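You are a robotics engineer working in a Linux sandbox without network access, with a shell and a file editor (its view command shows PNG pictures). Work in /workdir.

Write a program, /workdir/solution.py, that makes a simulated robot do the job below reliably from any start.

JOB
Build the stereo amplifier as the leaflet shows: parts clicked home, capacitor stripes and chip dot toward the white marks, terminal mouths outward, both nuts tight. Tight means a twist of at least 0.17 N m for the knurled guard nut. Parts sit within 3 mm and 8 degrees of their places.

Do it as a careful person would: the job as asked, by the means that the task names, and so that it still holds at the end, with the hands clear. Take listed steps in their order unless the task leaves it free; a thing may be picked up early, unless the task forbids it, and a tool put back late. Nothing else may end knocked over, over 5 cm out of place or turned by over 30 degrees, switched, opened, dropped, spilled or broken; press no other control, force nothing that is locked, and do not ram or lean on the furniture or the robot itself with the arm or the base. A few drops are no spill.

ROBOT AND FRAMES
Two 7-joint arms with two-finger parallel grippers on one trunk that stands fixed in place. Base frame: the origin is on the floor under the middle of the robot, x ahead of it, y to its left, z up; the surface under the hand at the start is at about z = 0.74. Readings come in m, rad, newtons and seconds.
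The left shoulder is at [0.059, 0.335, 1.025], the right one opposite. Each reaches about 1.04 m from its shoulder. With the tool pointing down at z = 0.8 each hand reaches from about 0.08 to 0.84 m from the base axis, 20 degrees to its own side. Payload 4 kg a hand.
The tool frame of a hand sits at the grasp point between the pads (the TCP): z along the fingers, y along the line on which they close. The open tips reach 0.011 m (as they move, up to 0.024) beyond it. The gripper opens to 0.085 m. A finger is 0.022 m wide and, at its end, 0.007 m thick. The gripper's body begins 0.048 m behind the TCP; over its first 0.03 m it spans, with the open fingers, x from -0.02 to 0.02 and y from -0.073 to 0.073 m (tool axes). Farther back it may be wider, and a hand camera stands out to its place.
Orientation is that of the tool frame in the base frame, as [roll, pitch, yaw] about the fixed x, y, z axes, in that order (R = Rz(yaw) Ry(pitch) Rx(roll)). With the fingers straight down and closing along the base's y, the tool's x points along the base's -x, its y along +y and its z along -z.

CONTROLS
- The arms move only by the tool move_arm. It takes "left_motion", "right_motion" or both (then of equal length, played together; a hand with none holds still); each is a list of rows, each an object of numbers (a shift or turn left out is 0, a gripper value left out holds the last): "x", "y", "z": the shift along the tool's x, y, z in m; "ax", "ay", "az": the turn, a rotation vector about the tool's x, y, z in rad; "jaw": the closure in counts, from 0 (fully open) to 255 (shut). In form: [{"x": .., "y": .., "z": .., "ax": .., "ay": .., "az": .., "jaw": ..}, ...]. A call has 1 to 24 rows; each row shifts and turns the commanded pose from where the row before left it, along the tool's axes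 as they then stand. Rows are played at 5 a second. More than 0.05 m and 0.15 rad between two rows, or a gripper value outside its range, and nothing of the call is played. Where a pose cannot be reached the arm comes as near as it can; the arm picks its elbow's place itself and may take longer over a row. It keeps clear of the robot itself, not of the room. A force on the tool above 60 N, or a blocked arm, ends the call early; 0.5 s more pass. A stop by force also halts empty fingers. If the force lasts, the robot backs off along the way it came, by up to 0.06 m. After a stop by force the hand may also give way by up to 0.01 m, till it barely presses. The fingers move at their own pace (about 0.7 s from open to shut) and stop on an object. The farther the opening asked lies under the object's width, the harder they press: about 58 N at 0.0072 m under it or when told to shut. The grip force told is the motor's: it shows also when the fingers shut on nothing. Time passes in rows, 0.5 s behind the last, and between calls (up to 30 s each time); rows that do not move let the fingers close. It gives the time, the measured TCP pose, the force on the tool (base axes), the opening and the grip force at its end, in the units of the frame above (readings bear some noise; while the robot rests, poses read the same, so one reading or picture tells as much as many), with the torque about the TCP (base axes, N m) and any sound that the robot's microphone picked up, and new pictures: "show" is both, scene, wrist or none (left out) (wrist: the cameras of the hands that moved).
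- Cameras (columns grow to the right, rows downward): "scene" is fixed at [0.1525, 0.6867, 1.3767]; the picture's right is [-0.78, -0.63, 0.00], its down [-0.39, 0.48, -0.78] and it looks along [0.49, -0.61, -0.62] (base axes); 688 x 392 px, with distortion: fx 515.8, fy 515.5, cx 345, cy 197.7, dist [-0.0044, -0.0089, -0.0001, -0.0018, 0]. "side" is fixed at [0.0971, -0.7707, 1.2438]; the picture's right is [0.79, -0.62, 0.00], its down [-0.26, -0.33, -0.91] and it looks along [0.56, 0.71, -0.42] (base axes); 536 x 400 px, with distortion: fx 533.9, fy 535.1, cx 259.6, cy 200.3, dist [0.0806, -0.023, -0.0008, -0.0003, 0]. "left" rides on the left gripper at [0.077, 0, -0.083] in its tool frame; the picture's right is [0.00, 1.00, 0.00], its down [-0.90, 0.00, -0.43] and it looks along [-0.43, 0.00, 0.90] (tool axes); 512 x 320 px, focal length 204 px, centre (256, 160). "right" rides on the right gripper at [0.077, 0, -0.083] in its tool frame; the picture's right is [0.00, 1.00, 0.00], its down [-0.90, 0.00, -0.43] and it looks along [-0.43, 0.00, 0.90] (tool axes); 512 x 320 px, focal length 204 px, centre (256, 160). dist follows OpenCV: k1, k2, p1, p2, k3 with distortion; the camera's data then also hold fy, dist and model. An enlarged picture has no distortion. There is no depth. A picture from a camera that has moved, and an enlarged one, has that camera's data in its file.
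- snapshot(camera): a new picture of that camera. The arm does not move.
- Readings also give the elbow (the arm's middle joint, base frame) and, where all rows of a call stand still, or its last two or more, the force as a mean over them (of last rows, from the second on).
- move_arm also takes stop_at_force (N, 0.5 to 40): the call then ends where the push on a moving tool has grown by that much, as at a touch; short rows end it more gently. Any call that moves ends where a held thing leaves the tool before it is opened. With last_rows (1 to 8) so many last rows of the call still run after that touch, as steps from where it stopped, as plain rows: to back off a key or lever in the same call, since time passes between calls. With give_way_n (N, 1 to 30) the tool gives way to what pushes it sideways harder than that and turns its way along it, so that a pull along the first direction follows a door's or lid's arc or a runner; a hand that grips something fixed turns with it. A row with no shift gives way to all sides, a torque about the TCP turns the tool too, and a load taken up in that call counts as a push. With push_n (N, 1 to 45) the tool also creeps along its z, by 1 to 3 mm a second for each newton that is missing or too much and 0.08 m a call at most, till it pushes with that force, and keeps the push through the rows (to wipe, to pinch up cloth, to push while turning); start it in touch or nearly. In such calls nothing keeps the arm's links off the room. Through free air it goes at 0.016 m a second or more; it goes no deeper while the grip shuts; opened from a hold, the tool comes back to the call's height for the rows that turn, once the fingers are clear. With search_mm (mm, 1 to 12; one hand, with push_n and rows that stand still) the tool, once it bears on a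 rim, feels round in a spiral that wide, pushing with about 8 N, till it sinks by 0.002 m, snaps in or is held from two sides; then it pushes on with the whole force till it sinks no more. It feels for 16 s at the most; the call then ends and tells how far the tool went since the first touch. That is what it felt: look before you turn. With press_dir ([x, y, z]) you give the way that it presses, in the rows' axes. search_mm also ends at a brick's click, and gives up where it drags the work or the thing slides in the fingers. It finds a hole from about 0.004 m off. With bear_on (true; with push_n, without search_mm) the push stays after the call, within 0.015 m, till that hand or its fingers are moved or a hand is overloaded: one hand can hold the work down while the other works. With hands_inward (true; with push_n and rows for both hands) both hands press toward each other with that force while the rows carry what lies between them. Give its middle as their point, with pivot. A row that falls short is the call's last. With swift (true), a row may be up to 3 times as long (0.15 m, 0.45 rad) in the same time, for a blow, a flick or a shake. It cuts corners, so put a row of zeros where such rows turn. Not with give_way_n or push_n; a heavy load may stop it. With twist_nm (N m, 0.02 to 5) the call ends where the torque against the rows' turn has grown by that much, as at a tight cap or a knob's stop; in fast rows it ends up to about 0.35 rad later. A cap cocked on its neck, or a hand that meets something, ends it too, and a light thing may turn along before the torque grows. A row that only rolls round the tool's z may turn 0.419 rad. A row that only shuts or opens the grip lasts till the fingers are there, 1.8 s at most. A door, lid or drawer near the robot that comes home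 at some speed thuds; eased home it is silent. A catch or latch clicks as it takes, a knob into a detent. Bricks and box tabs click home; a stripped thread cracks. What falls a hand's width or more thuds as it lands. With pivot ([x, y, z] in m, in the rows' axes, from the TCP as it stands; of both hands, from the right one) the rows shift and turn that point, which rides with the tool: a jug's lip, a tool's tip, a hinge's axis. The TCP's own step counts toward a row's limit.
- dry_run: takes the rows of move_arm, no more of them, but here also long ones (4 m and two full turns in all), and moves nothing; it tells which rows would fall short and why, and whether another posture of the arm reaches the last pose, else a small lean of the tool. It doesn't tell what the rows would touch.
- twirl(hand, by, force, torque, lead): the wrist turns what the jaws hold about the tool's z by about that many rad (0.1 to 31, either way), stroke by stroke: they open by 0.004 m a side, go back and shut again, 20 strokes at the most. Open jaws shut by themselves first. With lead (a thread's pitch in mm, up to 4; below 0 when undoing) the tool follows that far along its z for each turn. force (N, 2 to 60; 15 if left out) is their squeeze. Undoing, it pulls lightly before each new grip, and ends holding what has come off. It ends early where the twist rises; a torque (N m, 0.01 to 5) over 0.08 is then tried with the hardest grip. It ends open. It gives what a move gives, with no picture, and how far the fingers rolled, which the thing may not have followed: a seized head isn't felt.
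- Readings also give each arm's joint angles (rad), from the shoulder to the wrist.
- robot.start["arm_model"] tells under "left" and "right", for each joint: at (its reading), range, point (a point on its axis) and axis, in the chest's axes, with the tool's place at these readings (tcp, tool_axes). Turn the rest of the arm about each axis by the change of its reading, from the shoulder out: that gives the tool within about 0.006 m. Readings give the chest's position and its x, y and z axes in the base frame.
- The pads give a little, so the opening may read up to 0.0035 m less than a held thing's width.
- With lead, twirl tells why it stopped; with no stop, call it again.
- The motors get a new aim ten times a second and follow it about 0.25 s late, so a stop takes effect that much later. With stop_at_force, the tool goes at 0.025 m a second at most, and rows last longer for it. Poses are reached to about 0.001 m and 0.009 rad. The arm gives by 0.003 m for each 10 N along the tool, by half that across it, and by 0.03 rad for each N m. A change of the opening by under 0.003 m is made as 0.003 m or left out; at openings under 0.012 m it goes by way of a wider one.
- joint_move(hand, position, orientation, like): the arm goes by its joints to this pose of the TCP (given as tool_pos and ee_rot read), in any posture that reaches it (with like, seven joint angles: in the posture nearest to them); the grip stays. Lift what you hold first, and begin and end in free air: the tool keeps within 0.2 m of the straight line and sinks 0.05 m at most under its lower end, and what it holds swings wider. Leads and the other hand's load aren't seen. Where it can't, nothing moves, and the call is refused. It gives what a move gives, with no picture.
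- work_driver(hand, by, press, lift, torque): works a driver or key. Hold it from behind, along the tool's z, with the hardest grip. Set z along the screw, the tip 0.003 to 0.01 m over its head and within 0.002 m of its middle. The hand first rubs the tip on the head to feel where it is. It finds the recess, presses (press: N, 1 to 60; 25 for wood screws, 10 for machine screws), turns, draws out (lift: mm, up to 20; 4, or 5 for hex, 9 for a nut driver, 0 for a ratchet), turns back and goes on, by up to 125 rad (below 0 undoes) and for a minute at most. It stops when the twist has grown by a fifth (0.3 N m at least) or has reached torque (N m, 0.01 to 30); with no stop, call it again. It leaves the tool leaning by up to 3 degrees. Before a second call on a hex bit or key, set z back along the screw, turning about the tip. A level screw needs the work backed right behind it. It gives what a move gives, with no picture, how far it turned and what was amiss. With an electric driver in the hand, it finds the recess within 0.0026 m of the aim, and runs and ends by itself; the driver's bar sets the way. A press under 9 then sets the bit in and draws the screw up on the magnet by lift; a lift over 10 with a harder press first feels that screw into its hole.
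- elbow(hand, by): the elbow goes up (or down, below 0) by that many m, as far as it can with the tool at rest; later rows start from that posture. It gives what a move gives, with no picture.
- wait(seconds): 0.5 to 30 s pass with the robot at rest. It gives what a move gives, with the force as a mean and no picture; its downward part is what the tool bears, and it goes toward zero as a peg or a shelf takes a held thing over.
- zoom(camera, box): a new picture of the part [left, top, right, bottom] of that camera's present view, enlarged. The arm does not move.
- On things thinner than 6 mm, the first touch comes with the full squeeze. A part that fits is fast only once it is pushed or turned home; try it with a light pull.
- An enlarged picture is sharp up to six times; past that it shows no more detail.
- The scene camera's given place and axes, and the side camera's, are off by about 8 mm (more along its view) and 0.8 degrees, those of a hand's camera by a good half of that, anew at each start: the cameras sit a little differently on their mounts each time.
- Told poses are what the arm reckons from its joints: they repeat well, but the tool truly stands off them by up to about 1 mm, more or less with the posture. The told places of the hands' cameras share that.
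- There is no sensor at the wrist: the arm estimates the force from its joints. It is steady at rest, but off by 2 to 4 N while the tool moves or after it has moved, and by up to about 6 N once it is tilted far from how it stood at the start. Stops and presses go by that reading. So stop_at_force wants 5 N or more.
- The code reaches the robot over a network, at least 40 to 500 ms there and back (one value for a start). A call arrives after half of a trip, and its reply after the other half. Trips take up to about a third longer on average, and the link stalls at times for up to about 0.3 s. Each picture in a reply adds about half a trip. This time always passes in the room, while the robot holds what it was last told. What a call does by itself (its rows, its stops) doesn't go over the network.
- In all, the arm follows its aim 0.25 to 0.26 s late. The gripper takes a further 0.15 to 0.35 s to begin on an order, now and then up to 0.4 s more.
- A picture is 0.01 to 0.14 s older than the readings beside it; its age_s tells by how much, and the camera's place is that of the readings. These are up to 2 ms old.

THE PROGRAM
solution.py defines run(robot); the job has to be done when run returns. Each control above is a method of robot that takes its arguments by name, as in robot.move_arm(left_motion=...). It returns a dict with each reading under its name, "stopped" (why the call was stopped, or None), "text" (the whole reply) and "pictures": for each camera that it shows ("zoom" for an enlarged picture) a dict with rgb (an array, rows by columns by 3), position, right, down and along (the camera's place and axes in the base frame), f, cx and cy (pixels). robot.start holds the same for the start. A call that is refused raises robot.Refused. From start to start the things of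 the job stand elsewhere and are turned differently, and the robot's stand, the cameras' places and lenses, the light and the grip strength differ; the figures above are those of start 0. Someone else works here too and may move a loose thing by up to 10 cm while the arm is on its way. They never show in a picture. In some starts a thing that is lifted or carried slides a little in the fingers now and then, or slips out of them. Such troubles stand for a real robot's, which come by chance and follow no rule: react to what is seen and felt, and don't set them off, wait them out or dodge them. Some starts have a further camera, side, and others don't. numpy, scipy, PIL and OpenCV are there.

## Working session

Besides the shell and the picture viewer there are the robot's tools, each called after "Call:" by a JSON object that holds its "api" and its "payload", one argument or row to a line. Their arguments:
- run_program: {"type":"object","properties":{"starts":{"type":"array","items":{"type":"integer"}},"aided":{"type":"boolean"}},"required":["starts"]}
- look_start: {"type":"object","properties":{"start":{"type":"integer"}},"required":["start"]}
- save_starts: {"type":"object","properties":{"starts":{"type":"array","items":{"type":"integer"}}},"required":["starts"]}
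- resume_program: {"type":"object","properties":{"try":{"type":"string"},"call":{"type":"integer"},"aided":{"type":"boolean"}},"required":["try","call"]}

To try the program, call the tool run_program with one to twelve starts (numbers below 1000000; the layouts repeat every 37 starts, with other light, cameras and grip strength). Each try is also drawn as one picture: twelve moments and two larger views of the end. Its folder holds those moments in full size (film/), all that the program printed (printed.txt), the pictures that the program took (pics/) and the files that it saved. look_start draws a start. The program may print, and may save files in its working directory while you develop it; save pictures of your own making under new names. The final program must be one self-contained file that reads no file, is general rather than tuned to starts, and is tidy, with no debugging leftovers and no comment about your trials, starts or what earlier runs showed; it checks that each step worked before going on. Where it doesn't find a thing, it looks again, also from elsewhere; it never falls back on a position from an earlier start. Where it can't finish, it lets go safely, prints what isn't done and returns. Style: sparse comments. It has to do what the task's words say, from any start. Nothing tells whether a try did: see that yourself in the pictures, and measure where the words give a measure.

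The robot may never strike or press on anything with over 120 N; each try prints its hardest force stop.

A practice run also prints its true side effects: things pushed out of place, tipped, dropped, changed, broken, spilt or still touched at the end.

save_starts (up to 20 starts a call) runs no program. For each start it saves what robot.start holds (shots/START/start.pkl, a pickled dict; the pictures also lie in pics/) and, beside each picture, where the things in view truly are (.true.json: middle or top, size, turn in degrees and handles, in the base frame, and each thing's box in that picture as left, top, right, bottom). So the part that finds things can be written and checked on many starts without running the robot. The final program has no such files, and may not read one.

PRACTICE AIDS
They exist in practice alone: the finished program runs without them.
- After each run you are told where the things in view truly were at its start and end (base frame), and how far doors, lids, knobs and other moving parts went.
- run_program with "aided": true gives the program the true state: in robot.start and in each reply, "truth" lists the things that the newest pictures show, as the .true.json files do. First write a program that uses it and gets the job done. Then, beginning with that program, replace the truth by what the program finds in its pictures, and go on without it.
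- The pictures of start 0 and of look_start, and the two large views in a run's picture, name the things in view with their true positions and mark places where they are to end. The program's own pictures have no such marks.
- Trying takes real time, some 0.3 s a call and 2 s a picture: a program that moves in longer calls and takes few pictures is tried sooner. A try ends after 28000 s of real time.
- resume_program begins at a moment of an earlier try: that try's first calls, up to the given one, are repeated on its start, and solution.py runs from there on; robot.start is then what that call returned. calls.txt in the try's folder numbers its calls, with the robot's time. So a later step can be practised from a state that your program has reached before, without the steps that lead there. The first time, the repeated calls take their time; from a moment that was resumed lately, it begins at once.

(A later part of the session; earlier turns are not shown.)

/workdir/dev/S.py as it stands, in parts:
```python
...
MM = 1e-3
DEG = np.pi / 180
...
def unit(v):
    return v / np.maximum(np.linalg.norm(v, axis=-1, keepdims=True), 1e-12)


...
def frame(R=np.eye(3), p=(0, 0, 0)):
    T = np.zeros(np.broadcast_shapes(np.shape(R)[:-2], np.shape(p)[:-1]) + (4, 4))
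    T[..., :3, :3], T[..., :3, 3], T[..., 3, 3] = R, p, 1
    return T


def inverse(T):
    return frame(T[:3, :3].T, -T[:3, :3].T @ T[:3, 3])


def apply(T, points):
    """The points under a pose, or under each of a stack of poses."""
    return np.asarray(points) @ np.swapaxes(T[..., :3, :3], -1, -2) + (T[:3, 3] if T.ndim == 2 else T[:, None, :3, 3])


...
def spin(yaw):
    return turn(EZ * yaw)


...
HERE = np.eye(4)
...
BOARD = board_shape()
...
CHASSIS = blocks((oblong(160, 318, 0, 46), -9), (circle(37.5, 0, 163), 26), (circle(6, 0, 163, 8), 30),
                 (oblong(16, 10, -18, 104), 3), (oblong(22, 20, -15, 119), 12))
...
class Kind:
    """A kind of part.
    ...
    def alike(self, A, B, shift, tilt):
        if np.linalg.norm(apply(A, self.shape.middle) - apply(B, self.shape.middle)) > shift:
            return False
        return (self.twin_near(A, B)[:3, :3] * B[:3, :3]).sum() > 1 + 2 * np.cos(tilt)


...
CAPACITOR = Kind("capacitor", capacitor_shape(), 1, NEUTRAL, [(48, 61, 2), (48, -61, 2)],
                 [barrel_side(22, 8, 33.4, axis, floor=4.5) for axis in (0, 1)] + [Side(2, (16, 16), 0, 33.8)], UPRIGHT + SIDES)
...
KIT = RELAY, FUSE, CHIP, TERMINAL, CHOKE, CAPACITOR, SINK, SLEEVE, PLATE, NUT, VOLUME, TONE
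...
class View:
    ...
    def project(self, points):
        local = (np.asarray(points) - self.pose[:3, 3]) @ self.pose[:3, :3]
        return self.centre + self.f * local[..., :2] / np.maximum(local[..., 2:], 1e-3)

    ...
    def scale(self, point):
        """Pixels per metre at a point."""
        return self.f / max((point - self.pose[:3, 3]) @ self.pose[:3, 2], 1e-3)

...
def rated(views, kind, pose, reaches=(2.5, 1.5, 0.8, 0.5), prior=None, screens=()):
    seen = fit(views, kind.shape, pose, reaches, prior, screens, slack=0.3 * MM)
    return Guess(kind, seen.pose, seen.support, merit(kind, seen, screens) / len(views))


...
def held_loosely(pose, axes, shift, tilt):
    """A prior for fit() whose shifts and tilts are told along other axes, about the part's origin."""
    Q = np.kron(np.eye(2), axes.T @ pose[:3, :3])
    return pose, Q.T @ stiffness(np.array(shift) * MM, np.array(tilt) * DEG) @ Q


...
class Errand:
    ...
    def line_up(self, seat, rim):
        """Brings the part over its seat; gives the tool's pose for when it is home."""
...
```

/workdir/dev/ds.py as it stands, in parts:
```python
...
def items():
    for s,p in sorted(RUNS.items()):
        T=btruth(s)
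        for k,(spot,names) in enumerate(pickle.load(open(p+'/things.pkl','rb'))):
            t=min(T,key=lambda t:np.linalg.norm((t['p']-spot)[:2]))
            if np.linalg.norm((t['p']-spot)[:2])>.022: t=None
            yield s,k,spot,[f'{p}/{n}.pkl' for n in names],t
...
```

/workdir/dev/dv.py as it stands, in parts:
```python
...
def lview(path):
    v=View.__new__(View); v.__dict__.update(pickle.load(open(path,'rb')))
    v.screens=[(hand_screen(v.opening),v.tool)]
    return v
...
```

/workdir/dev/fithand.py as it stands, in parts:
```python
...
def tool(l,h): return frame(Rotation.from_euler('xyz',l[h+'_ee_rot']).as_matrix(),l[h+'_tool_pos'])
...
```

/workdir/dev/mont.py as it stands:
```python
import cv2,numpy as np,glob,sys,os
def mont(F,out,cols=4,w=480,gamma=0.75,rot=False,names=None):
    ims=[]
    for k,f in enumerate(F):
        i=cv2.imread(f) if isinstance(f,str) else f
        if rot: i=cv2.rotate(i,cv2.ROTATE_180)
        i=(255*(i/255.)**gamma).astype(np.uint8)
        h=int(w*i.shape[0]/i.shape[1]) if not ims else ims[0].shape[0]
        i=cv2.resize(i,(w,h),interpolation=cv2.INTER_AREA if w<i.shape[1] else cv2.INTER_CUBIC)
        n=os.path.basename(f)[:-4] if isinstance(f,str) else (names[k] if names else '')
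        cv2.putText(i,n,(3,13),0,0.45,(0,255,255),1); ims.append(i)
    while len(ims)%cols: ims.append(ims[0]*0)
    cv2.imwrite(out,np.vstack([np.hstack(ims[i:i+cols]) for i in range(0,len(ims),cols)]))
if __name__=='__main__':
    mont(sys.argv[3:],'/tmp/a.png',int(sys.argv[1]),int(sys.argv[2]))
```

```bash
cd /workdir; cat src/h_workshop.py; grep -n -i -B1 -A14 "PLAN capacitor" runs/019_start16/log.txt | head -70 | cut -c1-200
```

```text
# ---------------------------------------------------------------- looking about

def attitudes(leans, ways):
    """Turns of the tool: straight down, and leaning by some degrees in so many ways."""
    leans = [np.eye(3)] + [turn(heading(2 * np.pi * k / ways) * lean * DEG) for lean in leans for k in range(ways)]
    return np.array([lean @ spin(yaw * DEG) @ DOWN for lean in leans for yaw in range(0, 360, 15)])


ATTITUDES, FINE_ATTITUDES = attitudes((14, 28, 42), 8), attitudes((14, 28, 42, 54), 24)
SLANTS = [EZ] + [heading(a * DEG, 22 * DEG) for a in (180, 90, 270)]


class Workshop:
    """Both arms and what they know of the bench, in the board's frame."""

    def __init__(self, robot):
        self.robot = robot
        self.arms = [Arm(robot, hand) for hand in HANDS]
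        self.active = None
        self.board, self.leaflet = HERE, frame(p=[0.2, 0.046, TABLE])
        self.bench = bare_bench(self.leaflet)
        self.clutter, self.cleared = np.zeros((2, *Relief.SIZE), np.uint8)
        self.things, self.references = [], []
        self.wary, self.jolted = True, False

    def relief(self, without=(), bare=False):
        """What the hands must keep clear of; while the bench isn't known, they keep high."""
        relief = Relief(np.maximum(self.bench.heights, 0.09) if self.wary and not bare else self.bench.heights)
        relief.add(CHASSIS, self.board).add(BOARD, self.board)
        for thing in self.things:
            if thing not in without:
                thing.add_to(relief)
        return relief

    def park(self, arm):
        if arm.twist() > 1:
            arm.unwind(self.relief())
        arm.withdraw((0.27, 0.22, -0.02), self.relief())

    def take_turn(self, arm):
        """One arm works at a time; the other waits aside."""
        if self.active is not arm:
            self.park(self.arms[arm is self.arms[0]])
            self.active = arm

    def look(self, point, distance, width, dislike, arms=None, sights=(0, 17, 34)):
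        """A picture of the point. dislike rates directions from the point to the camera."""
        relief, options = self.relief(), []
        screens = self.relief([t for t in self.things if not t.kind or np.linalg.norm(t.spot - point) < 0.025], bare=True)
        for sight, arm in itertools.product(sights, arms or self.arms):
            back = ATTITUDES @ heading(0, np.pi - sight * DEG)
            poses = frame(ATTITUDES, point + back * distance - ATTITUDES @ CAMERA[:3, 3])
            strain = arm.strain(poses)
            hidden = ~screens.lets_see(point, point + back * distance)
            cost = (dislike(back) + 6 * np.maximum(strain - 0.25, 0) + 1.5 * np.arccos(-ATTITUDES[:, 2, 2].clip(-1, 1))
                    + 0.25 * np.abs(arm.posture(poses)[2] - arm.joints[6]) + 1.5 * (arm is not self.active) + 12 * hidden)
            options += [(cost[k], arm, poses[k]) for k in np.flatnonzero(strain < 0.9)]
        failures = 0
        for _, arm, pose in sorted(options, key=lambda option: option[0]):
            if relief.passes(pose, WIDE):
                self.take_turn(arm)
                try:
                    arm.travel(pose, relief, opening=WIDE)
                except OutOfReach:
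                    failures += 1
                    if failures < 6:
                        continue
                    raise
                arm.rest()
                return arm.photo(point, width)
        raise OutOfReach("no place to look from")

    def look_down(self, point, slant=EZ, distance=0.3, width=0.44):
        return self.look(point, distance, width, lambda back: -25 * back @ slant, sights=(14,))

    def find_board(self):
        """Sets both arms' frames roughly on the board."""
        level = 0.74 - TABLE
        for attempt in range(4):
            views = [arm.photo() for arm in self.arms]
            patches = [blue_patch(view, level) for view in views]
            found = [pose for pose, sides in patches if np.abs(sides / MM - BOARD_SIZE).max() < 30]
            if found:
                for arm in self.arms:
                    arm.agree(frame(p=-np.mean(found, 0)[:3, 3]))
                return views
            for arm in self.arms:
                spot = [0.42 + 0.05 * attempt, arm.side * (0.16 + 0.06 * attempt), 1.05]
                arm.follow(line(arm.aim, frame(DOWN, spot)))
        raise Stuck("the board isn't to be seen")

    def calibrate(self, arm):
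        """Finds how the camera sits on the hand, and sets the arm's frame on the board."""
        self.take_turn(arm)
        arm.grip(0.04)
        arm.rest()
        finger_view = arm.photo(apply(arm.tool, [0, 0, 0.003]), 0.095)
        fingers = fit_fingers(finger_view, arm.camera)
        arm.mount = inverse(finger_view.told) @ finger_view.tool @ inverse(fingers.pose) @ finger_view.pose
        sightings = []
        for yaw, x, y in ((0, 0, 35), (0, 0, -35), (90, 0, 0), (180, 0, 0), (45, 0, 0), (135, 0, 0), (20, -20, 0)):
            around = heading(np.pi + arm.side * yaw * DEG, 17 * DEG)
            spot = np.array([x, y, 0]) * MM
            view = self.look(spot, 0.27, 0.42 if 40 < yaw < 140 else 0.36, lambda back: -150 * back @ around, [arm], (17,))
            seen = fit_board(view, sightings[-1][1].pose if sightings else blue_patch(view, 0)[0])
            log('cal', arm.hand, yaw, seen.support); keep(view, f'cal_{arm.hand}_{len(sightings)}')
            if seen.support > 0.6:
                sightings.append((view, seen))
            if len(sightings) == 4:
                arm.mount, board, misses = solve_mount(sightings, finger_view, fingers, arm.mount)
                log('mount', fingers.support, gap(HERE, arm.mount) / np.repeat([MM, DEG], 3), 'board', gap(HERE, board) / np.repeat([MM, DEG], 3), misses.round(1))
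                keep(finger_view, f'fin_{arm.hand}')
                return arm.agree(inverse(board))
        raise Trouble(f"the {arm.hand} camera couldn't be set on the board")

    def note_fixtures(self, views):
        """Finds the leaflet in the first views, and keeps pictures of the bare chassis."""
        seen = fit_leaflet(views)
        log('leaflet', seen.support, gap(HERE, seen.pose) / np.repeat([MM, DEG], 3))
        if seen.support > 0.5:
            self.leaflet = seen.pose
            self.bench = bare_bench(self.leaflet)
        spots = np.array([[0.04, -0.01, 0], [0.04, 0.11, 0]])
        self.references = [(spot, self.look_down(spot)) for spot in spots]
        for _, view in self.references: keep(view, 'ref')

    def find_board_again(self):
        built = [thing for thing in self.things if thing.place is not None]
        for slant in SLANTS:
            self.wary = True
            guess, sides = blue_patch(self.look_down(self.board[:3, 3], slant, 0.34, 0.56), 0)
            guess = guess @ frame(p=EX * (BOARD_SIZE[0] * MM - sides[0]) / 2)  # the guard plate may hide its far side
            view = self.look_down(guess[:3, 3], slant, 0.27, 0.38)
            view.screens += [(thing.kind.shape, guess @ thing.place) for thing in built]
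            seen = fit_board(view, guess)
            log('REFIND', keep(view, 'refind'), sides * 1e3, seen.support, gap(HERE, guess) / np.repeat([MM, DEG], 3), gap(HERE, seen.pose) / np.repeat([MM, DEG], 3))
            if seen.support > 0.55:
                board = frame(turn_onto(seen.pose[:3, 2], EZ) @ seen.pose[:3, :3], seen.pose[:3, 3] * [1, 1, 0])
                if np.abs(apply(board, BOARD_RIM.hull) - apply(self.board, BOARD_RIM.hull)).max() > 1.5 * MM:
                    self.board = board
                for thing in built:
                    thing.see(thing.kind, self.board @ thing.place)
                self.wary = self.jolted = False
                return
        raise Stuck("the board isn't to be found again")

    def parts(self):
        parts = [(t.kind.shape, t.pose) for t in self.things if t.kind]
        return parts + [(shape, lifted(pose, -0.017)) for shape, pose in parts if shape.radius > 0.1]

    def known(self):
        return [(HOLDERS, HERE), (CHASSIS, self.board), (BOARD, self.board), (LEAFLET, self.leaflet), *self.parts()]

    def survey(self, slant, near=None):
        """Looks over the bench from above, or only near a point; gives the pictures."""
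        x, y = np.meshgrid(np.arange(-0.3, 0.35, 0.01), np.arange(-0.52, 0.6, 0.01), indexing="ij")
        cells, views = np.stack([x, y, 0 * x + MAT + 0.006], -1), []
        unseen = np.abs((x - 0.01) / 0.33) ** 2.5 + np.abs((y - 0.03) / 0.53) ** 2.5 < 1
        if near is not None:
            unseen = np.hypot(x - near[0], y - near[1]) < 0.13
        unseen &= self.relief(bare=True).height(cells, 8) < MAT + MM
        for side in (y < 0, y >= 0)[::1 if self.active is self.arms[1] else -1]:
            while True:
                gain = cv2.GaussianBlur((unseen & side).astype(np.float32), (0, 0), 6, borderType=cv2.BORDER_CONSTANT)
                nearby = np.linalg.norm(cells - self.active.tool[:3, 3], axis=2)
                i, j = np.unravel_index((gain * (unseen & side) / (0.6 + nearby)).argmax(), gain.shape)
                if gain[i, j] < 0.02 or not unseen[i, j]:
                    break
                unseen[max(i - 2, 0):i + 3, max(j - 2, 0):j + 3] = False
                with contextlib.suppress(OutOfReach):
                    views.append(self.look_down(cells[i, j], slant))
                    log('sv', cells[i, j], float(gain[i, j]), keep(views[-1], 'sv'))
                    self.note_patches(views[-1], odd_patches(views[-1], self.known()))
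                    unseen[unseen] = ~views[-1].shows(cells[unseen], 14, self.known())
        self.wary = False
        return views

    def search_chassis(self):
        """Takes the first pictures of the chassis again, to see what has come to lie on it."""
        for spot, before in self.references:
            arm = self.arms[HANDS.index(before.hand)]
            self.take_turn(arm)
            with contextlib.suppress(OutOfReach):
                arm.travel(self.board @ before.tool, self.relief(), opening=WIDE)
                arm.rest()
                view = arm.photo(apply(self.board, spot), 0.44)
                for patch in changed_patches(view, before, self.board, self.parts()):
                    log('changed', keep(view, 'again') if 0 else '', patch.points.mean(0) * 1e3, patch.width, patch.length, float(patch.tint))
                    self.note_thing(patch, 2.6 - 4 * min(patch.tint, 0.4) + (patch.width < 13))
                keep(view, 'again')

    def note_patches(self, view, patches):
        for patch in patches:
            spot = patch.points.mean(0)
            if patch.width > 65 and patch.tint > 0.3 or patch.cut and abs(spot[1] - 0.04) > 0.485 and patch.length > 60:
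                self.note_clutter(patch.points)
            else:
                self.note_thing(patch, patch.cut + 2 * (patch.width < 19) + angle(view.pose[:3, 3] - spot, EZ))

    def note_thing(self, patch, doubt):
        thing = Thing(patch.points.mean(0), cv2.convexHull(patch.points[:, :2].astype(np.float32))[:, 0], doubt)
        twins = [t for t in self.things if not t.kind and np.linalg.norm((t.spot - thing.spot)[:2]) < 0.02]
        if patch.length < 120 and all(doubt < twin.doubt for twin in twins):
            self.things = [t for t in self.things if t not in twins] + [thing]

    def look_closely(self, point, earlier, width=0.115):
        """A slanting close view, from another side than the earlier ones."""
        sides = [unit((view.pose[:3, 3] - point)[:2]) for view in earlier]

        def dislike(back):
            alike = sum(3 * np.maximum(unit(back[:, :2]) @ side + 0.4, 0) ** 2 for side in sides)
            return ((np.arccos(back[:, 2]) - 36 * DEG) / (11 * DEG)) ** 2 + alike

        return self.look(point, 0.2, width, dislike)

    def note_clutter(self, points, there=True):
        """Large things such as cloths are taken for steep heaps. Where a part has been recognised there is none."""
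        cells = self.bench.cells(points)
        if there:
            self.clutter[cells[:, 0], cells[:, 1]] = 1
            self.clutter = cv2.morphologyEx(self.clutter, cv2.MORPH_CLOSE, np.ones((9, 9)))
        else:
            self.cleared |= cv2.dilate(cv2.fillConvexPoly(0 * self.cleared, cv2.convexHull(cells[:, ::-1].copy()), 1), disc(13))
        if there or (self.clutter & self.cleared).any():
            self.clutter &= 1 - self.cleared
            depth = cv2.distanceTransform(cv2.morphologyEx(self.clutter, cv2.MORPH_OPEN, np.ones((13, 13))), cv2.DIST_L2, 3) * MM
            heap = np.where(depth > 0, TABLE + np.minimum(0.025 + 2 * depth, 0.115), TABLE)
            self.bench = Relief(np.maximum(bare_bench(self.leaflet).heights, heap).astype(np.float32))

    def missing(self):
        return [kind for kind in KIT if sum(thing.kind is kind for thing in self.things) < len(kind.places)]

    def loose(self, kinds=KIT):
        return [thing for thing in self.things if thing.kind in kinds and thing.place is None]

    def screens(self, near, without=None):
        """The board, the chassis and the parts that may hide something near a point."""
        parts = [t for t in self.things if t.kind and t is not without and np.linalg.norm(t.spot - near) < 0.13]
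        return [(BOARD, self.board), (CHASSIS, self.board)] + [(t.kind.shape, t.pose) for t in parts]

    def guesses(self, views, spot, tilted):
        floors = floors_round(spot, self.relief([thing for thing in self.things if thing.place is None], bare=True))
        found = recognise(views, spot, floors, [kind for kind in self.missing() if kind is not PLATE], tilted, self.screens(spot))
        spots = np.array([thing.spot for thing in self.things if thing.kind] + [EZ])
        return [g for g in found if np.linalg.norm(spots - apply(g.pose, g.kind.shape.middle), axis=1).min() > 0.01]

    def examine(self, thing):
        """Looks at a thing from several sides; it stays on the list only if it is a missing part."""
        views, spot = [], thing.spot
        try:
            while len(views) < 4:
                views.append(self.look_closely(spot, views))
                guesses = self.guesses(views, spot, False)
                if len(views) > 1 and not (guesses and convincing(guesses[0])):
                    guesses = sorted(guesses + self.guesses(views, spot, True), key=lambda guess: -guess.merit)
                best = guesses[0] if guesses else Guess(None, None, 0, -1)
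                log('exam', spot * 1e3, keep(views[-1], 'close'), best.kind and best.kind.name, best.support, best.merit, guesses and lead(guesses))
                if len(views) > 1 and convincing(best) and lead(guesses) > (15, 10, 4)[len(views) - 2]:
                    self.note_clutter(apply(best.pose, best.kind.shape.hull), False)
                    return thing.see(best.kind, best.pose)
                if len(views) > 1 and best.merit < (0, 15, 15)[len(views) - 2]:
                    break
                if convincing(best):
                    spot = apply(best.pose, best.kind.shape.middle)
        except OutOfReach:
            pass
        self.things.remove(thing)

    def look_again(self, thing):
        """Examines the spot where a lost part was last seen."""
        self.things.append(Thing(thing.spot, apply(thing.pose, thing.kind.shape.hull)[:, :2]))
        self.examine(self.things[-1])

    def examine_all(self, done):
        """Examines things, the likeliest and nearest first, till no part is missing; done collects their spots."""
        while set(self.missing()) - {PLATE} and not all(thing.kind for thing in self.things):
            spots = np.array([thing.spot for thing in self.things if thing.kind] + [EZ])
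            thing = min((thing for thing in self.things if not thing.kind),
                        key=lambda t: max(t.doubt, 0.9) + 1.5 * np.linalg.norm(t.spot - self.active.tool[:3, 3])
                        + 4 * (np.linalg.norm((spots - t.spot)[:, :2], axis=1).min() < 0.03))
            if any(np.linalg.norm(thing.spot - spot) < 0.008 for spot in done):
                self.things.remove(thing)
            else:
                done.append(thing.spot)
                self.examine(thing)
        self.things = [thing for thing in self.things if thing.kind]

    def find_plate(self, slant, near):
        """The guard plate is too long for a close look. It comes on rails behind the board."""
        spots = [(0.135, 0.046), (0.05, 0.3), (0.05, -0.22), (-0.17, 0.2), (-0.17, -0.12)] if near is None else [near[:2]]
        for spot in spots:
            with contextlib.suppress(OutOfReach):
                pose, sides = orange_patch(self.look_down(np.r_[spot, -0.01], slant, 0.33, 0.6), -0.01)
                log('orange', pose[:3, 3] * 1e3, sides * 1e3)
                if sides[1] > 0.13:
                    across = pose[:3, 0] * np.sign(pose[0, 0] or 1)
                    views = [self.look_down(pose[:3, 3], unit(EZ - lean * across), 0.28, 0.4) for lean in (-0.1, 0.55)]
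                    seen = fit_plate(views)
                    log('plate', seen.support, gap(HERE, seen.pose) / np.repeat([MM, DEG], 3), [keep(view, 'plate') for view in views])
                    if seen.support > 0.6:
                        return self.things.append(Thing(None).see(PLATE, seen.pose))

    def gather(self, kinds, slants, near=None):
        """Searches till no part of these kinds is missing; all over the bench, or only near a point."""
        for slant in slants:
            if PLATE in kinds and PLATE in self.missing():
                self.find_plate(slant, near)
            if not set(kinds) & set(self.missing()) - {PLATE}:
                continue
            log('search', [k.name for k in self.missing()], near)
            first, done = self.wary, []
            views = self.survey(slant, near)
            self.examine_all(done)
            by_chassis = near is None or np.linalg.norm(near - apply(self.board, CHASSIS.middle)) < 0.3
            if set(kinds) & set(self.missing()) and by_chassis and not first:
                self.search_chassis()
                self.examine_all(done)
            if self.missing():
                for view in views:
                    self.note_patches(view, odd_patches(view, self.known()))
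                self.examine_all(done)
309-[1201] CKPT p7 time 1017.80 cpu 43.11 MB 236
310:[1205] == PLAN capacitor left -29 40 2.82 False [-113.8  284.1  -15. ] [-207.8   94.8  -16.6]
311-[1214] sight sight_013 0.86 46.87 [-0.8 -0.6  0.3] [-0.5 -0.2 -0. ]
312-[1219]    feel 2.54 [-2.5  2.   4.4] True
313-[1221]    feel 2.44 [-3.7  2.3  7.6] False
314-[1221] down 1.41 [-0.2  0.5 -1.5] [-3.7  2.3  7.6]
315-[1223] ground -0.06 [-3.7  2.2  7.8]
316-[1228] grip 33.90 33.80 [-2.3  1.9  2.7] [ 0.1 -0.2  0.1] 46.00
317-[1232] hand hand_025 0.71 0.71 0 [-0.4 -0.   0.8] 0.65 33.90
318-[1242] hand hand_026 0.71 0.71 0 [ 0.1  0.1 -0.2] -0.00 33.90
319-[1248]    feel 3.31 [-2.8  2.1  1.8] True
320-[1249]    feel 3.31 [-3.   2.   1.1] True
321-[1249] put [ 0.9  0.2 -0.7] [-3.   2.   1.1]
322:[1251] == PLAN capacitor left -40 50 4.77 True [-199.    80.1  -17.4] [48. 61.  2.]
323-[1257] sight sight_014 0.78 59.17 [-0.8  1.2  0.2] [ 0.2 -0.3  0.1]
324-[1263]    feel 3.51 [-1.5  1.1  1.6] True
325-[1263]    feel 3.41 [-2.   1.9  7. ] False
326-[1263] down 1.18 [ 0.3 -0.1 -0.3] [-2.   1.9  7. ]
327-[1264] ground 0.91 [-2.   1.7  7.3]
328-[1269] grip 22.10 22.00 [-3.7  2.   0.5] [ 0.  -0.2 -0.3] 41.10
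329-[1273] hand hand_027 0.78 0.78 0 [-0.2  0.1  0.9] -0.21 22.10
330-[1282] hand hand_028 0.53 0.53 0 [0.  0.1 0.1] -0.49 22.10
331-[1282] board 0.80 509 [0.6 0.1 0.4] [-0.2  0.  -0.2] 0.00
332-[1293]    feel 8.44 [-2.4  0.4  0.9] True
333-[1296]    feel 6.04 [-1.5 -1.7  1.2] True
334-[1298]    feel 6.04 [-1.  -0.9  0.4] True
335-[1298] touch [-0.2 -0.2  2. ] rim 3.80 [-1.  -0.9  0.4]
336-[1302] HEARD left heard: snap
--
340-[1308] CKPT p8 time 1109.00 cpu 50.72 MB 236
341:[1311] == PLAN capacitor left -30 60 3.40 False [ 11.5 322.8  -8.4] [-200.   80.  -28.]
342-[1319] sight sight_015 0.87 113.38 [-0.6  0.2  0. ] [-0.  -0.1  0.1]
343-[1325]    feel 3.17 [-0.9  2.6  2.2] True
344-[1327]    feel 3.17 [-2.2  2.8  6.7] False
345-[1327] down 1.64 [-0.4  0.  -1. ] [-2.2  2.8  6.7]
346-[1329] ground 0.57 [-2.2  2.8  6.7]
347-[1332] grip 22.10 22.00 [-1.9  2.3  0.1] [-0.2  0.1 -0.2] 41.60
348-[1335] hand hand_029 0.81 0.81 0 [-0.1 -0.1  1.4] -0.30 22.10
349-[1346] hand hand_030 0.68 0.68 0 [-0.  -0.1  0. ] -0.28 22.10
350-[1350]    feel 3.55 [-3.8  2.8  0. ] True
351-[1351]    feel 3.55 [-3.7  3.4  0.9] True
352-[1351] put [ 0.7 -1.1 -0.5] [-3.7  3.4  0.9]
353:[1353] == PLAN capacitor right 0 0 2.12 True [-199.3   78.8  -11.7] [ 48. -61.   2.]
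354-[1361] sight sight_016 0.79 99.39 [-0.4  0.6 -0. ] [-0.  -0.2 -0.2]
355-[1366]    feel 0.11 [-0.7  0.6  0.2] False
356-[1366] down 12.97 [-0.4 -0.3  0.1] [-0.7  0.6  0.2]
357-[1370] grip 22.10 22.00 [-1.2  0.6 -1.9] [-0.3  0.1  0.4] 41.60
358-[1374] hand hand_031 0.62 0.64 18 [-2.4  0.1  0.4] 0.13 22.10
359-[1378] SLIP right [-91.   16.8  80.5] 12.30 22.10 stopped in row 10 (right hand): the held thing left the tool; the commanded pose is now the measured one
360-[1378] TROUBLE Gone the part slipped out [-91.   16.8  80.5]
361-[1380] search ['capacitor'] [-0.1  0.   0.1]
362-[1383] sv [-0.1 -0.  -0. ] 0.37 sv_022
363-[1386] exam [-105.9   32.6  -16. ] close_041 capacitor 0.64 24.07 16.61
364-[1393] exam [-105.9   32.6  -16. ] close_042 capacitor 0.87 78.90 12.90
365-[1402] exam [-106.5   31.9  -12. ] close_043 capacitor 0.86 81.77 27.41
366:[1402] == PLAN capacitor left -22 50 4.98 True [-106.3   31.6  -12.3] [ 48. -61.   2.]
367-[1412] sight sight_017 0.80 53.05 [-1.6 -0.   0. ] [-0.2 -0.   0.1]
368-[1416]    feel -0.65 [-2.   1.6  1. ] False
369-[1416] down 3.54 [-0.3 -0.4 -0.7] [-2.   1.6  1. ]
370-[1420] grip 22.10 22.00 [-2.   1.3  1.6] [-0.7  0.7 -0.8] 41.10
371-[1424] hand hand_032 0.69 0.69 0 [-0.2 -0.1 -0. ] -0.31 22.10
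372-[1432] hand hand_033 0.57 0.57 0 [0.  0.1 0.1] -0.25 22.10
373-[1432] board 0.82 391 [0.6 0.3 0.5] [-0.3  0.  -0.1] 0.00
374-[1439]    feel 5.36 [-1.7  1.5  0.7] True
375-[1442]    feel 5.35 [-3.4  1.8  0.5] True
376-[1442] touch [ 0.2 -0.7  1.4] rim 3.80 [-3.4  1.8  0.5]
377-[1446] HEARD left heard: snap
378-[1446]   push 14 {} [ 48.7 -42.9  35.2] F [-0.8  0.3 11.6] heard: snap
379-[1449]   push 2 {} [ 48.8 -43.   35.4] F [-0.2 -0.4  4.2] 
380-[1449] pushed True [-0.1 -1.2 -0. ]
```

```bash
cd /workdir/dev; cat > q.py <<'EOF'
from dv import *
from mont import mont
run='/workdir/runs/019_start16/'
T=[];N=[]
for n in ['close_007','close_008','sight_013','hand_025','hand_026','sight_014','hand_027','hand_028']:
    v=lview(run+n+'.pkl')
    im=(255*(v.rgb[...,::-1]/255.)**.7).astype(np.uint8)
    if hasattr(v,'name'):
        pose=v.tool@v.held if 'hand' in n else v.held
        c=apply(pose,CAPACITOR.shape.middle)
    else: c=np.array([-113.8,284.1,-15])*MM
    p=v.project(c); r=int(.03*v.scale(c))
    im=cv2.resize(cv2.getRectSubPix(im,(2*r,2*r),tuple(map(float,p))),(300,300),interpolation=cv2.INTER_CUBIC)
    T.append(im);N.append(n)
mont(T,'/tmp/a.png',4,300,1,names=N)
EOF
python3 q.py; grep -n "close_00[78]" ../runs/019_start16/log.txt; cat ../src/i_grasps.py
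```

```text
38:[187] exam [-114.7  285.4  -16. ] close_007 capacitor 0.83 128.37 40.96
39:[193] exam [-114.9  284.1  -15.9] close_008 capacitor 0.72 60.73 49.65


# ---------------------------------------------------------------- how to hold a part

SLACK = 7 * MM
Grasps = namedtuple("Grasps", "turns widths spots costs")
Move = namedtuple("Move", "cost arm grasp hold width start end")


@functools.lru_cache(None)
def grasps_of(kind):
    """Ways to hold a kind: the tool's turns in the part's frame, and for each some places of the TCP with their costs."""
    rows = []
    for side, tilt in itertools.product(kind.sides, np.arange(0, 360, 10) * DEG):
        size, closing = np.r_[side.section, side.top - side.bottom], np.eye(3)[side.axis]
        middle = EZ * (side.top + side.bottom) / 2
        patch = np.stack(np.meshgrid(*(np.linspace(-s, s, int(s / 0.4) + 1) for s in size * (1 - closing) / 2)), -1).reshape(-1, 3)
        ahead = turn(closing * tilt) @ (EX if side.axis == 2 else -EZ)
        across = np.cross(closing, ahead)
        x, z = patch @ across, patch @ ahead
        steps = np.arange(-8, 9) * max(1.5, np.ptp(x) / 16) if kind.folds or abs(ahead[2]) < 0.999 else np.zeros(17)
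        offset, depth = (a.ravel() for a in np.meshgrid(steps, z.min() + np.arange(3, 24) * (1 if np.ptp(z) > 14 else 0.7)))
        inset = np.minimum(FINGER / MM - np.abs(x - offset[:, None]), depth[:, None] - z)
        touch = np.clip(inset, 0, 1)
        touch /= touch.sum(1, keepdims=True) + 1e-9
        spread = np.sqrt(np.maximum(touch @ (x * x + z * z) - (touch @ x) ** 2 - (touch @ z) ** 2, 1e-3))
        tips = middle + offset[:, None] * across + depth[:, None] * ahead
        costs = (7 / spread + 5 / inset.max(1).clip(0.01, 8) + 0.04 * np.abs(touch @ x - offset) + 0.03 * np.abs(touch @ x)
                 + 0.05 * np.maximum(depth - z.min() - 14, 0))
        lowest = tips[:, 2] - FINGER / MM * abs(across[2]) - 38 * max(ahead[2], 0)
        costs[(costs > 11) | (lowest < side.floor) | (depth - (kind.shape.hull / MM - middle).dot(ahead).min() > 36)] = np.inf
        width = size[side.axis] * MM
        for sense in (1, -1):
            rows.append((np.c_[sense * across, sense * closing, ahead], width, tips * MM - ahead * tip_depth(width), costs))
    return Grasps(*(np.array(column) for column in zip(*rows)))


class Stand:
    """What it costs each arm to use each grasp on a part that stands in one of some poses.

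    shunned lists arms with the tool poses in which they had trouble.
    """

    def __init__(self, arms, kind, poses, relief, shunned, lean=65 * DEG, lean_cost=1.0):
        grasps = self.grasps = grasps_of(kind)
        self.arms, self.poses = arms, poses
        self.costs = np.full((len(arms), *grasps.costs.shape), np.inf, np.float32)
        self.choice = np.zeros(self.costs.shape, np.uint8)
        for k, pose in enumerate(poses):
            tools = pose @ frame(grasps.turns, grasps.spots.mean(1))
            leans, skews = np.arccos(-tools[:, 2, 2].clip(-1, 1)), np.abs(tools[:, 2, 1])
            strains = np.array([np.maximum(arm.strain(tools), arm.strain(shifted(tools, EZ * 0.05))) for arm in arms])
            efforts = 5 * np.maximum(strains - 0.3, 0) ** 2 + 0.3 * strains + lean_cost * leans ** 2 + 2 * skews
            for arm, tool in shunned:
                near = np.linalg.norm(tools[:, :3, 3] - tool[:3, 3], axis=1) < 0.035
                efforts[arms.index(arm)] += 2.5 * near * ((tools[:, :3, :3] * tool[:3, :3]).sum((1, 2)) > 2.8)
            efforts[(strains > 0.92) | (leans > lean + 0.01) | (skews > 0.6)] = np.inf
            for g in np.flatnonzero(np.isfinite(efforts).any(0)):
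                worth = np.isfinite(grasps.costs[g]) & (efforts[:, g, None] < self.costs[:, g]).any(0)
                worth[worth] = relief.admits(tools[g, :3, :3], apply(pose, grasps.spots[g, worth]), grasps.widths[g] + SLACK)
                better = worth & (efforts[:, g, None] < self.costs[:, g])
                self.costs[:, g] = np.where(better, efforts[:, g, None], self.costs[:, g])
                self.choice[:, g][better] = k
        self.usable = np.isfinite(self.costs).any((0, 2))

    def move_to(self, other):
        """The best way to take the part from here to there."""
        shared = np.flatnonzero(self.usable & other.usable)
        if not len(shared):
            return Move(np.inf, *[None] * 6)
        costs = self.costs[:, shared] + other.costs[:, shared] + self.grasps.costs[shared]
        a, g, m = np.unravel_index(costs.argmin(), costs.shape)
        cost, g = costs[a, g, m], shared[g]
        return Move(cost, self.arms[a], (a, g), frame(self.grasps.turns[g], self.grasps.spots[g, m]), self.grasps.widths[g],
                    self.poses[self.choice[a, g, m]], other.poses[other.choice[a, g, m]])


def views_of(kind, pose):
    """The poses that tell the same of a part; a round one is first spun till its x is level."""
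    if not kind.folds:
        pose = pose @ frame(spin(np.arctan2(-pose[2, 0], pose[2, 1])))
        return pose @ kind.twins[::2 if abs(pose[2, 2]) > 0.8 else 12]
    return pose @ kind.twins


def resting(kind, R, spot):
    return frame(R, spot - [*(R @ kind.shape.middle)[:2], (kind.shape.hull @ R[2]).min()])


def free_spots(arms, relief, near):
    """Level places with room round them to put a part down on, the best first."""
    x, y = np.meshgrid(np.arange(-0.26, 0.13, 0.01), np.arange(-0.42, 0.45, 0.01), indexing="ij")
    spots = np.stack([x, y, 0 * x], -1).reshape(-1, 3)
    spots[:, 2] = relief.height(spots)
    ring = heading(np.arange(16) * np.pi / 8, np.full(16, np.pi / 2)).T
    level = (np.abs(relief.height(spots[:, None] + 0.035 * ring) - spots[:, 2:]).max(1) < MM) & (spots[:, 2] < MAT + MM)
    spots = spots[level & (relief.height(spots, 30) < spots[:, 2] + MM)]
    crowding = sum(np.mean(relief.height(spots[:, None] + r * ring, 14) > spots[:, 2:] + 0.01, 1) for r in (0.05, 0.075, 0.1))
    spans = np.array([np.abs(np.linalg.norm((spots - arm.shoulder)[:, :2], axis=1) - 0.53) for arm in arms])
    costs = 1.5 * crowding + 8 * spans.min(0) + 5 * spans.max(0) + np.linalg.norm(spots - near, axis=1)
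    while np.isfinite(costs).any():
        spot = spots[costs.argmin()]
        costs[np.linalg.norm(spots - spot, axis=1) < 0.09] = np.inf
        yield spot


def plan(arms, kind, pose, place, relief, shunned):
    """The next move toward the place, if any, and whether it ends there or on the bench, for a new grasp."""
    detour = 3.5
    here = Stand(arms, kind, views_of(kind, pose), relief, shunned)
    there = Stand(arms, kind, views_of(kind, lifted(place, kind.short)), relief, shunned, kind.lean, 3.0)
    direct = here.move_to(there)
    best, total = direct, direct.cost
    rests = kind.turns(kind.ups, 30 * DEG) if here.usable.any() and there.usable.any() else []
    for k, spot in enumerate(free_spots(arms, relief, pose[:3, 3]) if rests else ()):
        if total < 2 * grasps_of(kind).costs.min() + detour + 2 + 6 * k or k > 3:
            break
        stages = [Stand(arms, kind, views_of(kind, resting(kind, R, spot)), relief, shunned) for R in rests]
        onward = np.array([stage.move_to(there).cost for stage in stages])
        moves = [here.move_to(stage) for stage in stages]
        for stage, move, rest in zip(stages, moves, onward):
            if np.isfinite(move.cost) and not np.isfinite(rest):
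                rest = detour + min([stage.move_to(stages[j]).cost + onward[j] for j in np.argsort(onward)[:12]])
            if move.cost + detour + rest < total:
                best, total = move, move.cost + detour + rest
    return (best if np.isfinite(total) else None), best is direct


def pressing_poses(arms, top, relief, shift=0 * EZ):
    """Arms, and poses in which their shut finger tips touch the top of a part and can go on by the shift; the best first."""
    corners = np.c_[oblong(22, 14) * MM, np.full(4, tip_depth(SHUT))] @ np.swapaxes(FINE_ATTITUDES, 1, 2)
    lowest = corners[..., 2:] < corners[..., 2:].min(1, keepdims=True) + 0.5 * MM
    poses = frame(FINE_ATTITUDES, top - (corners * lowest).sum(1) / lowest.sum(1))
    options = []
    for arm in arms:
        strain = np.maximum(arm.strain(poses), arm.strain(shifted(poses, shift)))
        costs = strain.clip(0.3) + 4 * np.arccos(-poses[:, 2, 2].clip(-1, 1)) + 0.05 * np.abs(arm.posture(poses)[2] - arm.joints[6])
        options += [(costs[k] + 0.2 * (arm is not arms[0]), arm, poses[k]) for k in np.flatnonzero(strain < 0.9)]
    for _, arm, pose in sorted(options, key=lambda option: option[0]):
        if relief.admits(pose[:3, :3], pose[:3, 3] - EZ * 2 * MM + np.outer((0, 0.5, 1), shift), SHUT).all():
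            yield arm, pose


def ways_out(kind, pose, relief):
    """Shifts that take a part into the open and toward the board without meeting anything, the best first."""
    hull, ring = apply(pose, kind.shape.hull), heading(np.arange(24) * np.pi / 12, np.full(24, np.pi / 2)).T

    def cost(shift):
        met = (relief.height(hull + shift * np.linspace(0.2, 1, 8)[:, None, None]) > hull[:, 2] + MM).mean()
        round_it = relief.height(hull.mean(0) + shift + ring * np.array([0.025, 0.045, 0.07])[:, None, None])
        return met + np.clip(round_it - hull[:, 2].min(), 0, 0.03).mean() + 0.04 * np.linalg.norm(hull.mean(0) + shift + 0.1 * EX)

    return sorted([*ring * 0.04, *ring[::2] * 0.07], key=cost)
```

View /tmp/a.png

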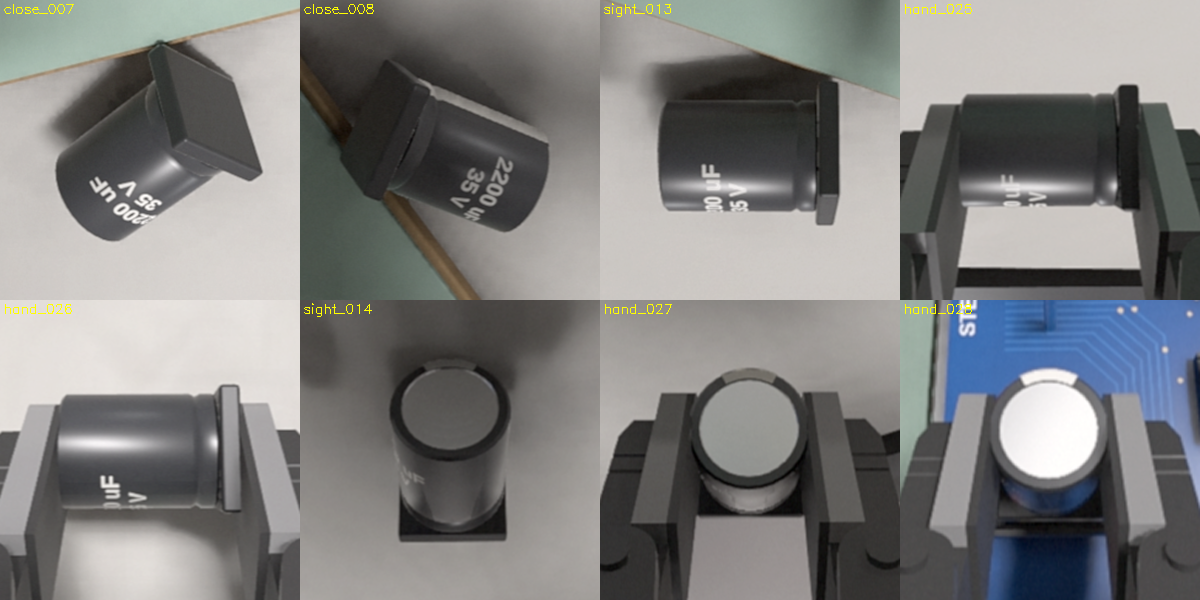

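```bash
cd /workdir/dev; cat > q.py <<'EOF'
from dv import *
from mont import mont
np.set_printoptions(precision=2,suppress=True,linewidth=200)
run='/workdir/runs/019_start16/'
K=CAPACITOR
for n in ['sight_013','hand_025','hand_026','sight_014','hand_027','hand_028']:
    v=lview(run+n+'.pkl')
    pose=v.tool@v.held if 'hand' in n else v.held
    print(n,'axes x,y,z',pose[:3,0],pose[:3,1],pose[:3,2],'eye in part',unit(apply(inverse(pose),v.pose[:3,3])-K.shape.middle))
    for k in range(4):
        p=pose@frame(spin(k*np.pi/2))
        g=rated([v],K,p,(2,1.2,.8,.5),held_loosely(p,np.eye(3),1,2))
        print('   ',k,round(g.support,2),round(g.merit,1))
vs=[lview(run+n+'.pkl') for n in ['close_007','close_008']]
pose=lview(run+'sight_013.pkl').held
for V in ([vs[0]],[vs[1]],vs):
    print([ (round(g.support,2),round(g.merit,1)) for g in [rated(V,K,pose@frame(spin(k*np.pi/2))) for k in range(4)]])
EOF
python3 q.py; ls ../runs/019_start16/*.ck; python3 - <<'EOF'
import json,glob
print(open('/workdir/runs/019_start16/printed.txt').read()[:600])
EOF
```

```text
sight_013 axes x,y,z [-0.39 -0.08  0.92] [0.79 0.49 0.37] [-0.48  0.87 -0.13] eye in part [ 0.35  0.94 -0.05]
    0 0.86 47.8
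    1 0.86 73.0
    2 0.81 52.4
    3 0.66 -52.8
hand_025 axes x,y,z [-0.39 -0.07  0.92] [0.79 0.49 0.37] [-0.47  0.87 -0.13] eye in part [ 0.05  1.   -0.01]
    0 0.75 19.5
    1 0.83 51.8
    2 0.79 16.1
    3 0.64 -44.9
hand_026 axes x,y,z [0.88 0.47 0.  ] [-0. -0.  1.] [ 0.47 -0.88 -0.  ] eye in part [ 0.04  1.   -0.01]
    0 0.73 32.7
    1 0.86 66.3
    2 0.83 68.4
    3 0.69 9.9
sight_014 axes x,y,z [ 0.88  0.47 -0.  ] [ 0. -0.  1.] [ 0.47 -0.88 -0.  ] eye in part [-0.01  0.51  0.86]
    0 0.79 59.9
    1 0.8 60.4
    2 0.8 54.9
    3 0.7 -4.3
hand_027 axes x,y,z [ 0.88  0.47 -0.  ] [ 0. -0.  1.] [ 0.47 -0.88 -0.01] eye in part [-0.01  0.21  0.98]
    0 0.8 42.7
    1 0.8 42.7
    2 0.8 42.7
    3 0.68 28.4
hand_028 axes x,y,z [1. 0. 0.] [-0.  1.  0.] [-0. -0.  1.] eye in part [-0.01  0.22  0.98]
    0 0.59 8.6
    1 0.59 8.6
    2 0.59 8.6
    3 0.47 -22.5
[(0.85, np.float64(92.2)), (0.85, np.float64(132.7)), (0.79, np.float64(109.7)), (0.79, np.float64(53.8))]
[(0.83, np.float64(70.6)), (0.85, np.float64(123.4)), (0.71, np.float64(42.7)), (0.81, np.float64(60.0))]
[(0.81, np.float64(76.6)), (0.83, np.float64(123.2)), (0.74, np.float64(72.3)), (0.78, np.float64(52.4))]
../runs/019_start16/p0.ck
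../runs/019_start16/p1.ck
../runs/019_start16/p10.ck
../runs/019_start16/p11.ck
../runs/019_start16/p12.ck
../runs/019_start16/p13.ck
../runs/019_start16/p14.ck
../runs/019_start16/p15.ck
../runs/019_start16/p16.ck
../runs/019_start16/p17.ck
../runs/019_start16/p18.ck
../runs/019_start16/p2.ck
../runs/019_start16/p3.ck
../runs/019_start16/p4.ck
../runs/019_start16/p5.ck
../runs/019_start16/p6.ck
../runs/019_start16/p7.ck
../runs/019_start16/p8.ck
../runs/019_start16/p9.ck
doubts []
```

```bash
cd /workdir/dev
cat > dbl.py <<'EOF'
from dv import *
import sys, multiprocessing as mp
from scipy.spatial.transform import Rotation as Ro
KN={k.name:k for k in KIT}
def doubles(kind):
    if hasattr(kind,'doubles'): return kind.doubles
    sh=kind.shape; out=[HERE]
    for R in Ro.create_group('O').as_matrix():
        M=frame(R,sh.middle-R@sh.middle)
        d=np.linalg.norm(apply(M,sh.hull)[:,None]-sh.hull,axis=2).min(1).max()
        if d<2*MM and not any(kind.alike(M,o,1*MM,5*DEG) for o in out): out.append(M)
    return out[1:]
D={k.name:doubles(k) for k in KIT}
def one(p):
    v=lview(p)
    if not hasattr(v,'name') or not len(D[v.name]): return None
    k=KN[v.name]; pose=v.tool@v.held if 'hand_' in p else v.held
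    scr=[(BOARD,HERE),(CHASSIS,HERE)]
    g=rated([v],k,pose,(3,2,1,.6,.5) if 'sight' in p else (2,1.2,.8,.5),held_loosely(pose,np.eye(3),(2,2,1),2),scr)
    ms=[rated([v],k,g.pose@M,(.8,.5),held_loosely(g.pose@M,np.eye(3),.5,1),scr).merit for M in [HERE,*D[v.name]]]
    return p,v.name,g.support,ms
if __name__=='__main__':
    print({k:len(v) for k,v in D.items()})
    P=sorted(p for r in sys.argv[1:] for n in ('sight','hand') for p in glob.glob(f'/workdir/runs/{r}_*/{n}_*.pkl'))
    with mp.Pool(8) as pool: R=[r for r in pool.map(one,P,8) if r]
    pickle.dump(R,open('/tmp/dbl.pkl','wb'))
    for name in D:
        for t in ('sight','hand'):
            r=[x for x in R if x[1]==name and t+'_' in x[0] and x[2]>.55]
            if not r: continue
            L=np.array([x[3][0]-max(x[3][1:]) for x in r])
            print(name,t,len(r),'lead pct 0,2,10,50,90',np.percentile(L,[0,2,10,50,90]).round(0),[(r[i][0][14:-4],round(r[i][2],2),int(L[i])) for i in np.argsort(L)[:3]])
EOF
nproc; time OMP_NUM_THREADS=1 python3 dbl.py 018 019
```

```text
2
{'relay': 3, 'fuse': 0, 'chip': 3, 'terminal': 7, 'choke': 1, 'capacitor': 3, 'heat sink': 0, 'sleeve': 0, 'guard plate': 1, 'nut': 0, 'volume knob': 1, 'tone knob': 1}
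relay sight 32 lead pct 0,2,10,50,90 [ -1.  -0.   7.  96. 109.] [('018_start9/sight_004', 0.88, 0), ('018_start9/sight_003', 0.83, 0), ('018_start9/sight_002', 0.92, 0)]
relay hand 57 lead pct 0,2,10,50,90 [ -6.  -0.  38. 106. 124.] [('018_start9/hand_006', 0.75, -5), ('018_start9/hand_001', 0.92, 0), ('018_start9/hand_002', 0.91, 0)]
chip sight 27 lead pct 0,2,10,50,90 [51. 67. 88. 96. 99.] [('019_start26/sight_004', 0.88, 51), ('018_start14/sight_004', 0.83, 82), ('018_start5/sight_003', 0.94, 83)]
chip hand 53 lead pct 0,2,10,50,90 [44. 60. 70. 82. 91.] [('019_start26/hand_006', 0.79, 44), ('019_start15/hand_006', 0.85, 60), ('018_start29/hand_009', 0.82, 63)]
terminal sight 81 lead pct 0,2,10,50,90 [-64.  -9.  41.  76. 151.] [('018_start4/sight_005', 0.86, -63), ('018_start11/sight_006', 0.56, -22), ('019_start21/sight_008', 0.85, 0)]
terminal hand 156 lead pct 0,2,10,50,90 [-12.  -5.   7.  59. 111.] [('018_start13/hand_008', 0.67, -12), ('018_start6/hand_010', 0.68, -10), ('019_start26/hand_013', 0.65, -10)]
choke sight 52 lead pct 0,2,10,50,90 [-7.  1. 63. 71. 78.] [('018_start2/sight_013', 0.91, -7), ('018_start2/sight_012', 0.72, 0), ('019_start31/sight_008', 0.84, 58)]
choke hand 101 lead pct 0,2,10,50,90 [-12. -11.  -2.  26.  68.] [('018_start1/hand_020', 0.84, -12), ('019_start31/hand_014', 0.84, -12), ('019_start27/hand_017', 0.85, -10)]
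capacitor sight 101 lead pct 0,2,10,50,90 [-25.  -2.  15.  43.  57.] [('019_start16/sight_013', 0.86, -25), ('018_start3/sight_016', 0.73, -2), ('018_start9/sight_015', 0.85, -2)]
capacitor hand 196 lead pct 0,2,10,50,90 [-39.  -5.  -0.  25.  52.] [('019_start16/hand_025', 0.76, -38), ('019_start16/hand_026', 0.73, -27), ('018_start6/hand_024', 0.59, -11)]
guard plate sight 23 lead pct 0,2,10,50,90 [19. 20. 23. 37. 58.] [('019_start16/sight_021', 0.89, 18), ('019_start31/sight_017', 0.9, 20), ('019_start30/sight_018', 0.88, 21)]
guard plate hand 46 lead pct 0,2,10,50,90 [ 8. 10. 14. 29. 43.] [('019_start30/hand_032', 0.84, 8), ('019_start16/hand_040', 0.85, 10), ('018_start9/hand_039', 0.82, 10)]
volume knob sight 24 lead pct 0,2,10,50,90 [16. 18. 35. 46. 62.] [('018_start1/sight_023', 0.82, 15), ('018_start11/sight_020', 0.74, 20), ('019_start26/sight_024', 0.73, 34)]
volume knob hand 48 lead pct 0,2,10,50,90 [-3.  0. 16. 47. 61.] [('018_start14/hand_052', 0.69, -2), ('018_start1/hand_041', 0.69, 0), ('018_start10/hand_039', 0.74, 1)]
tone knob sight 56 lead pct 0,2,10,50,90 [19. 21. 26. 36. 49.] [('019_start16/sight_030', 0.77, 18), ('019_start26/sight_025', 0.69, 20), ('018_start6/sight_023', 0.73, 21)]
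tone knob hand 108 lead pct 0,2,10,50,90 [-0.  6. 20. 33. 41.] [('019_start30/hand_047', 0.68, 0), ('019_start23/hand_041', 0.65, 4), ('019_start19/hand_041', 0.69, 5)]
real	0m50.351s
user	1m36.765s
sys	0m1.621s
```

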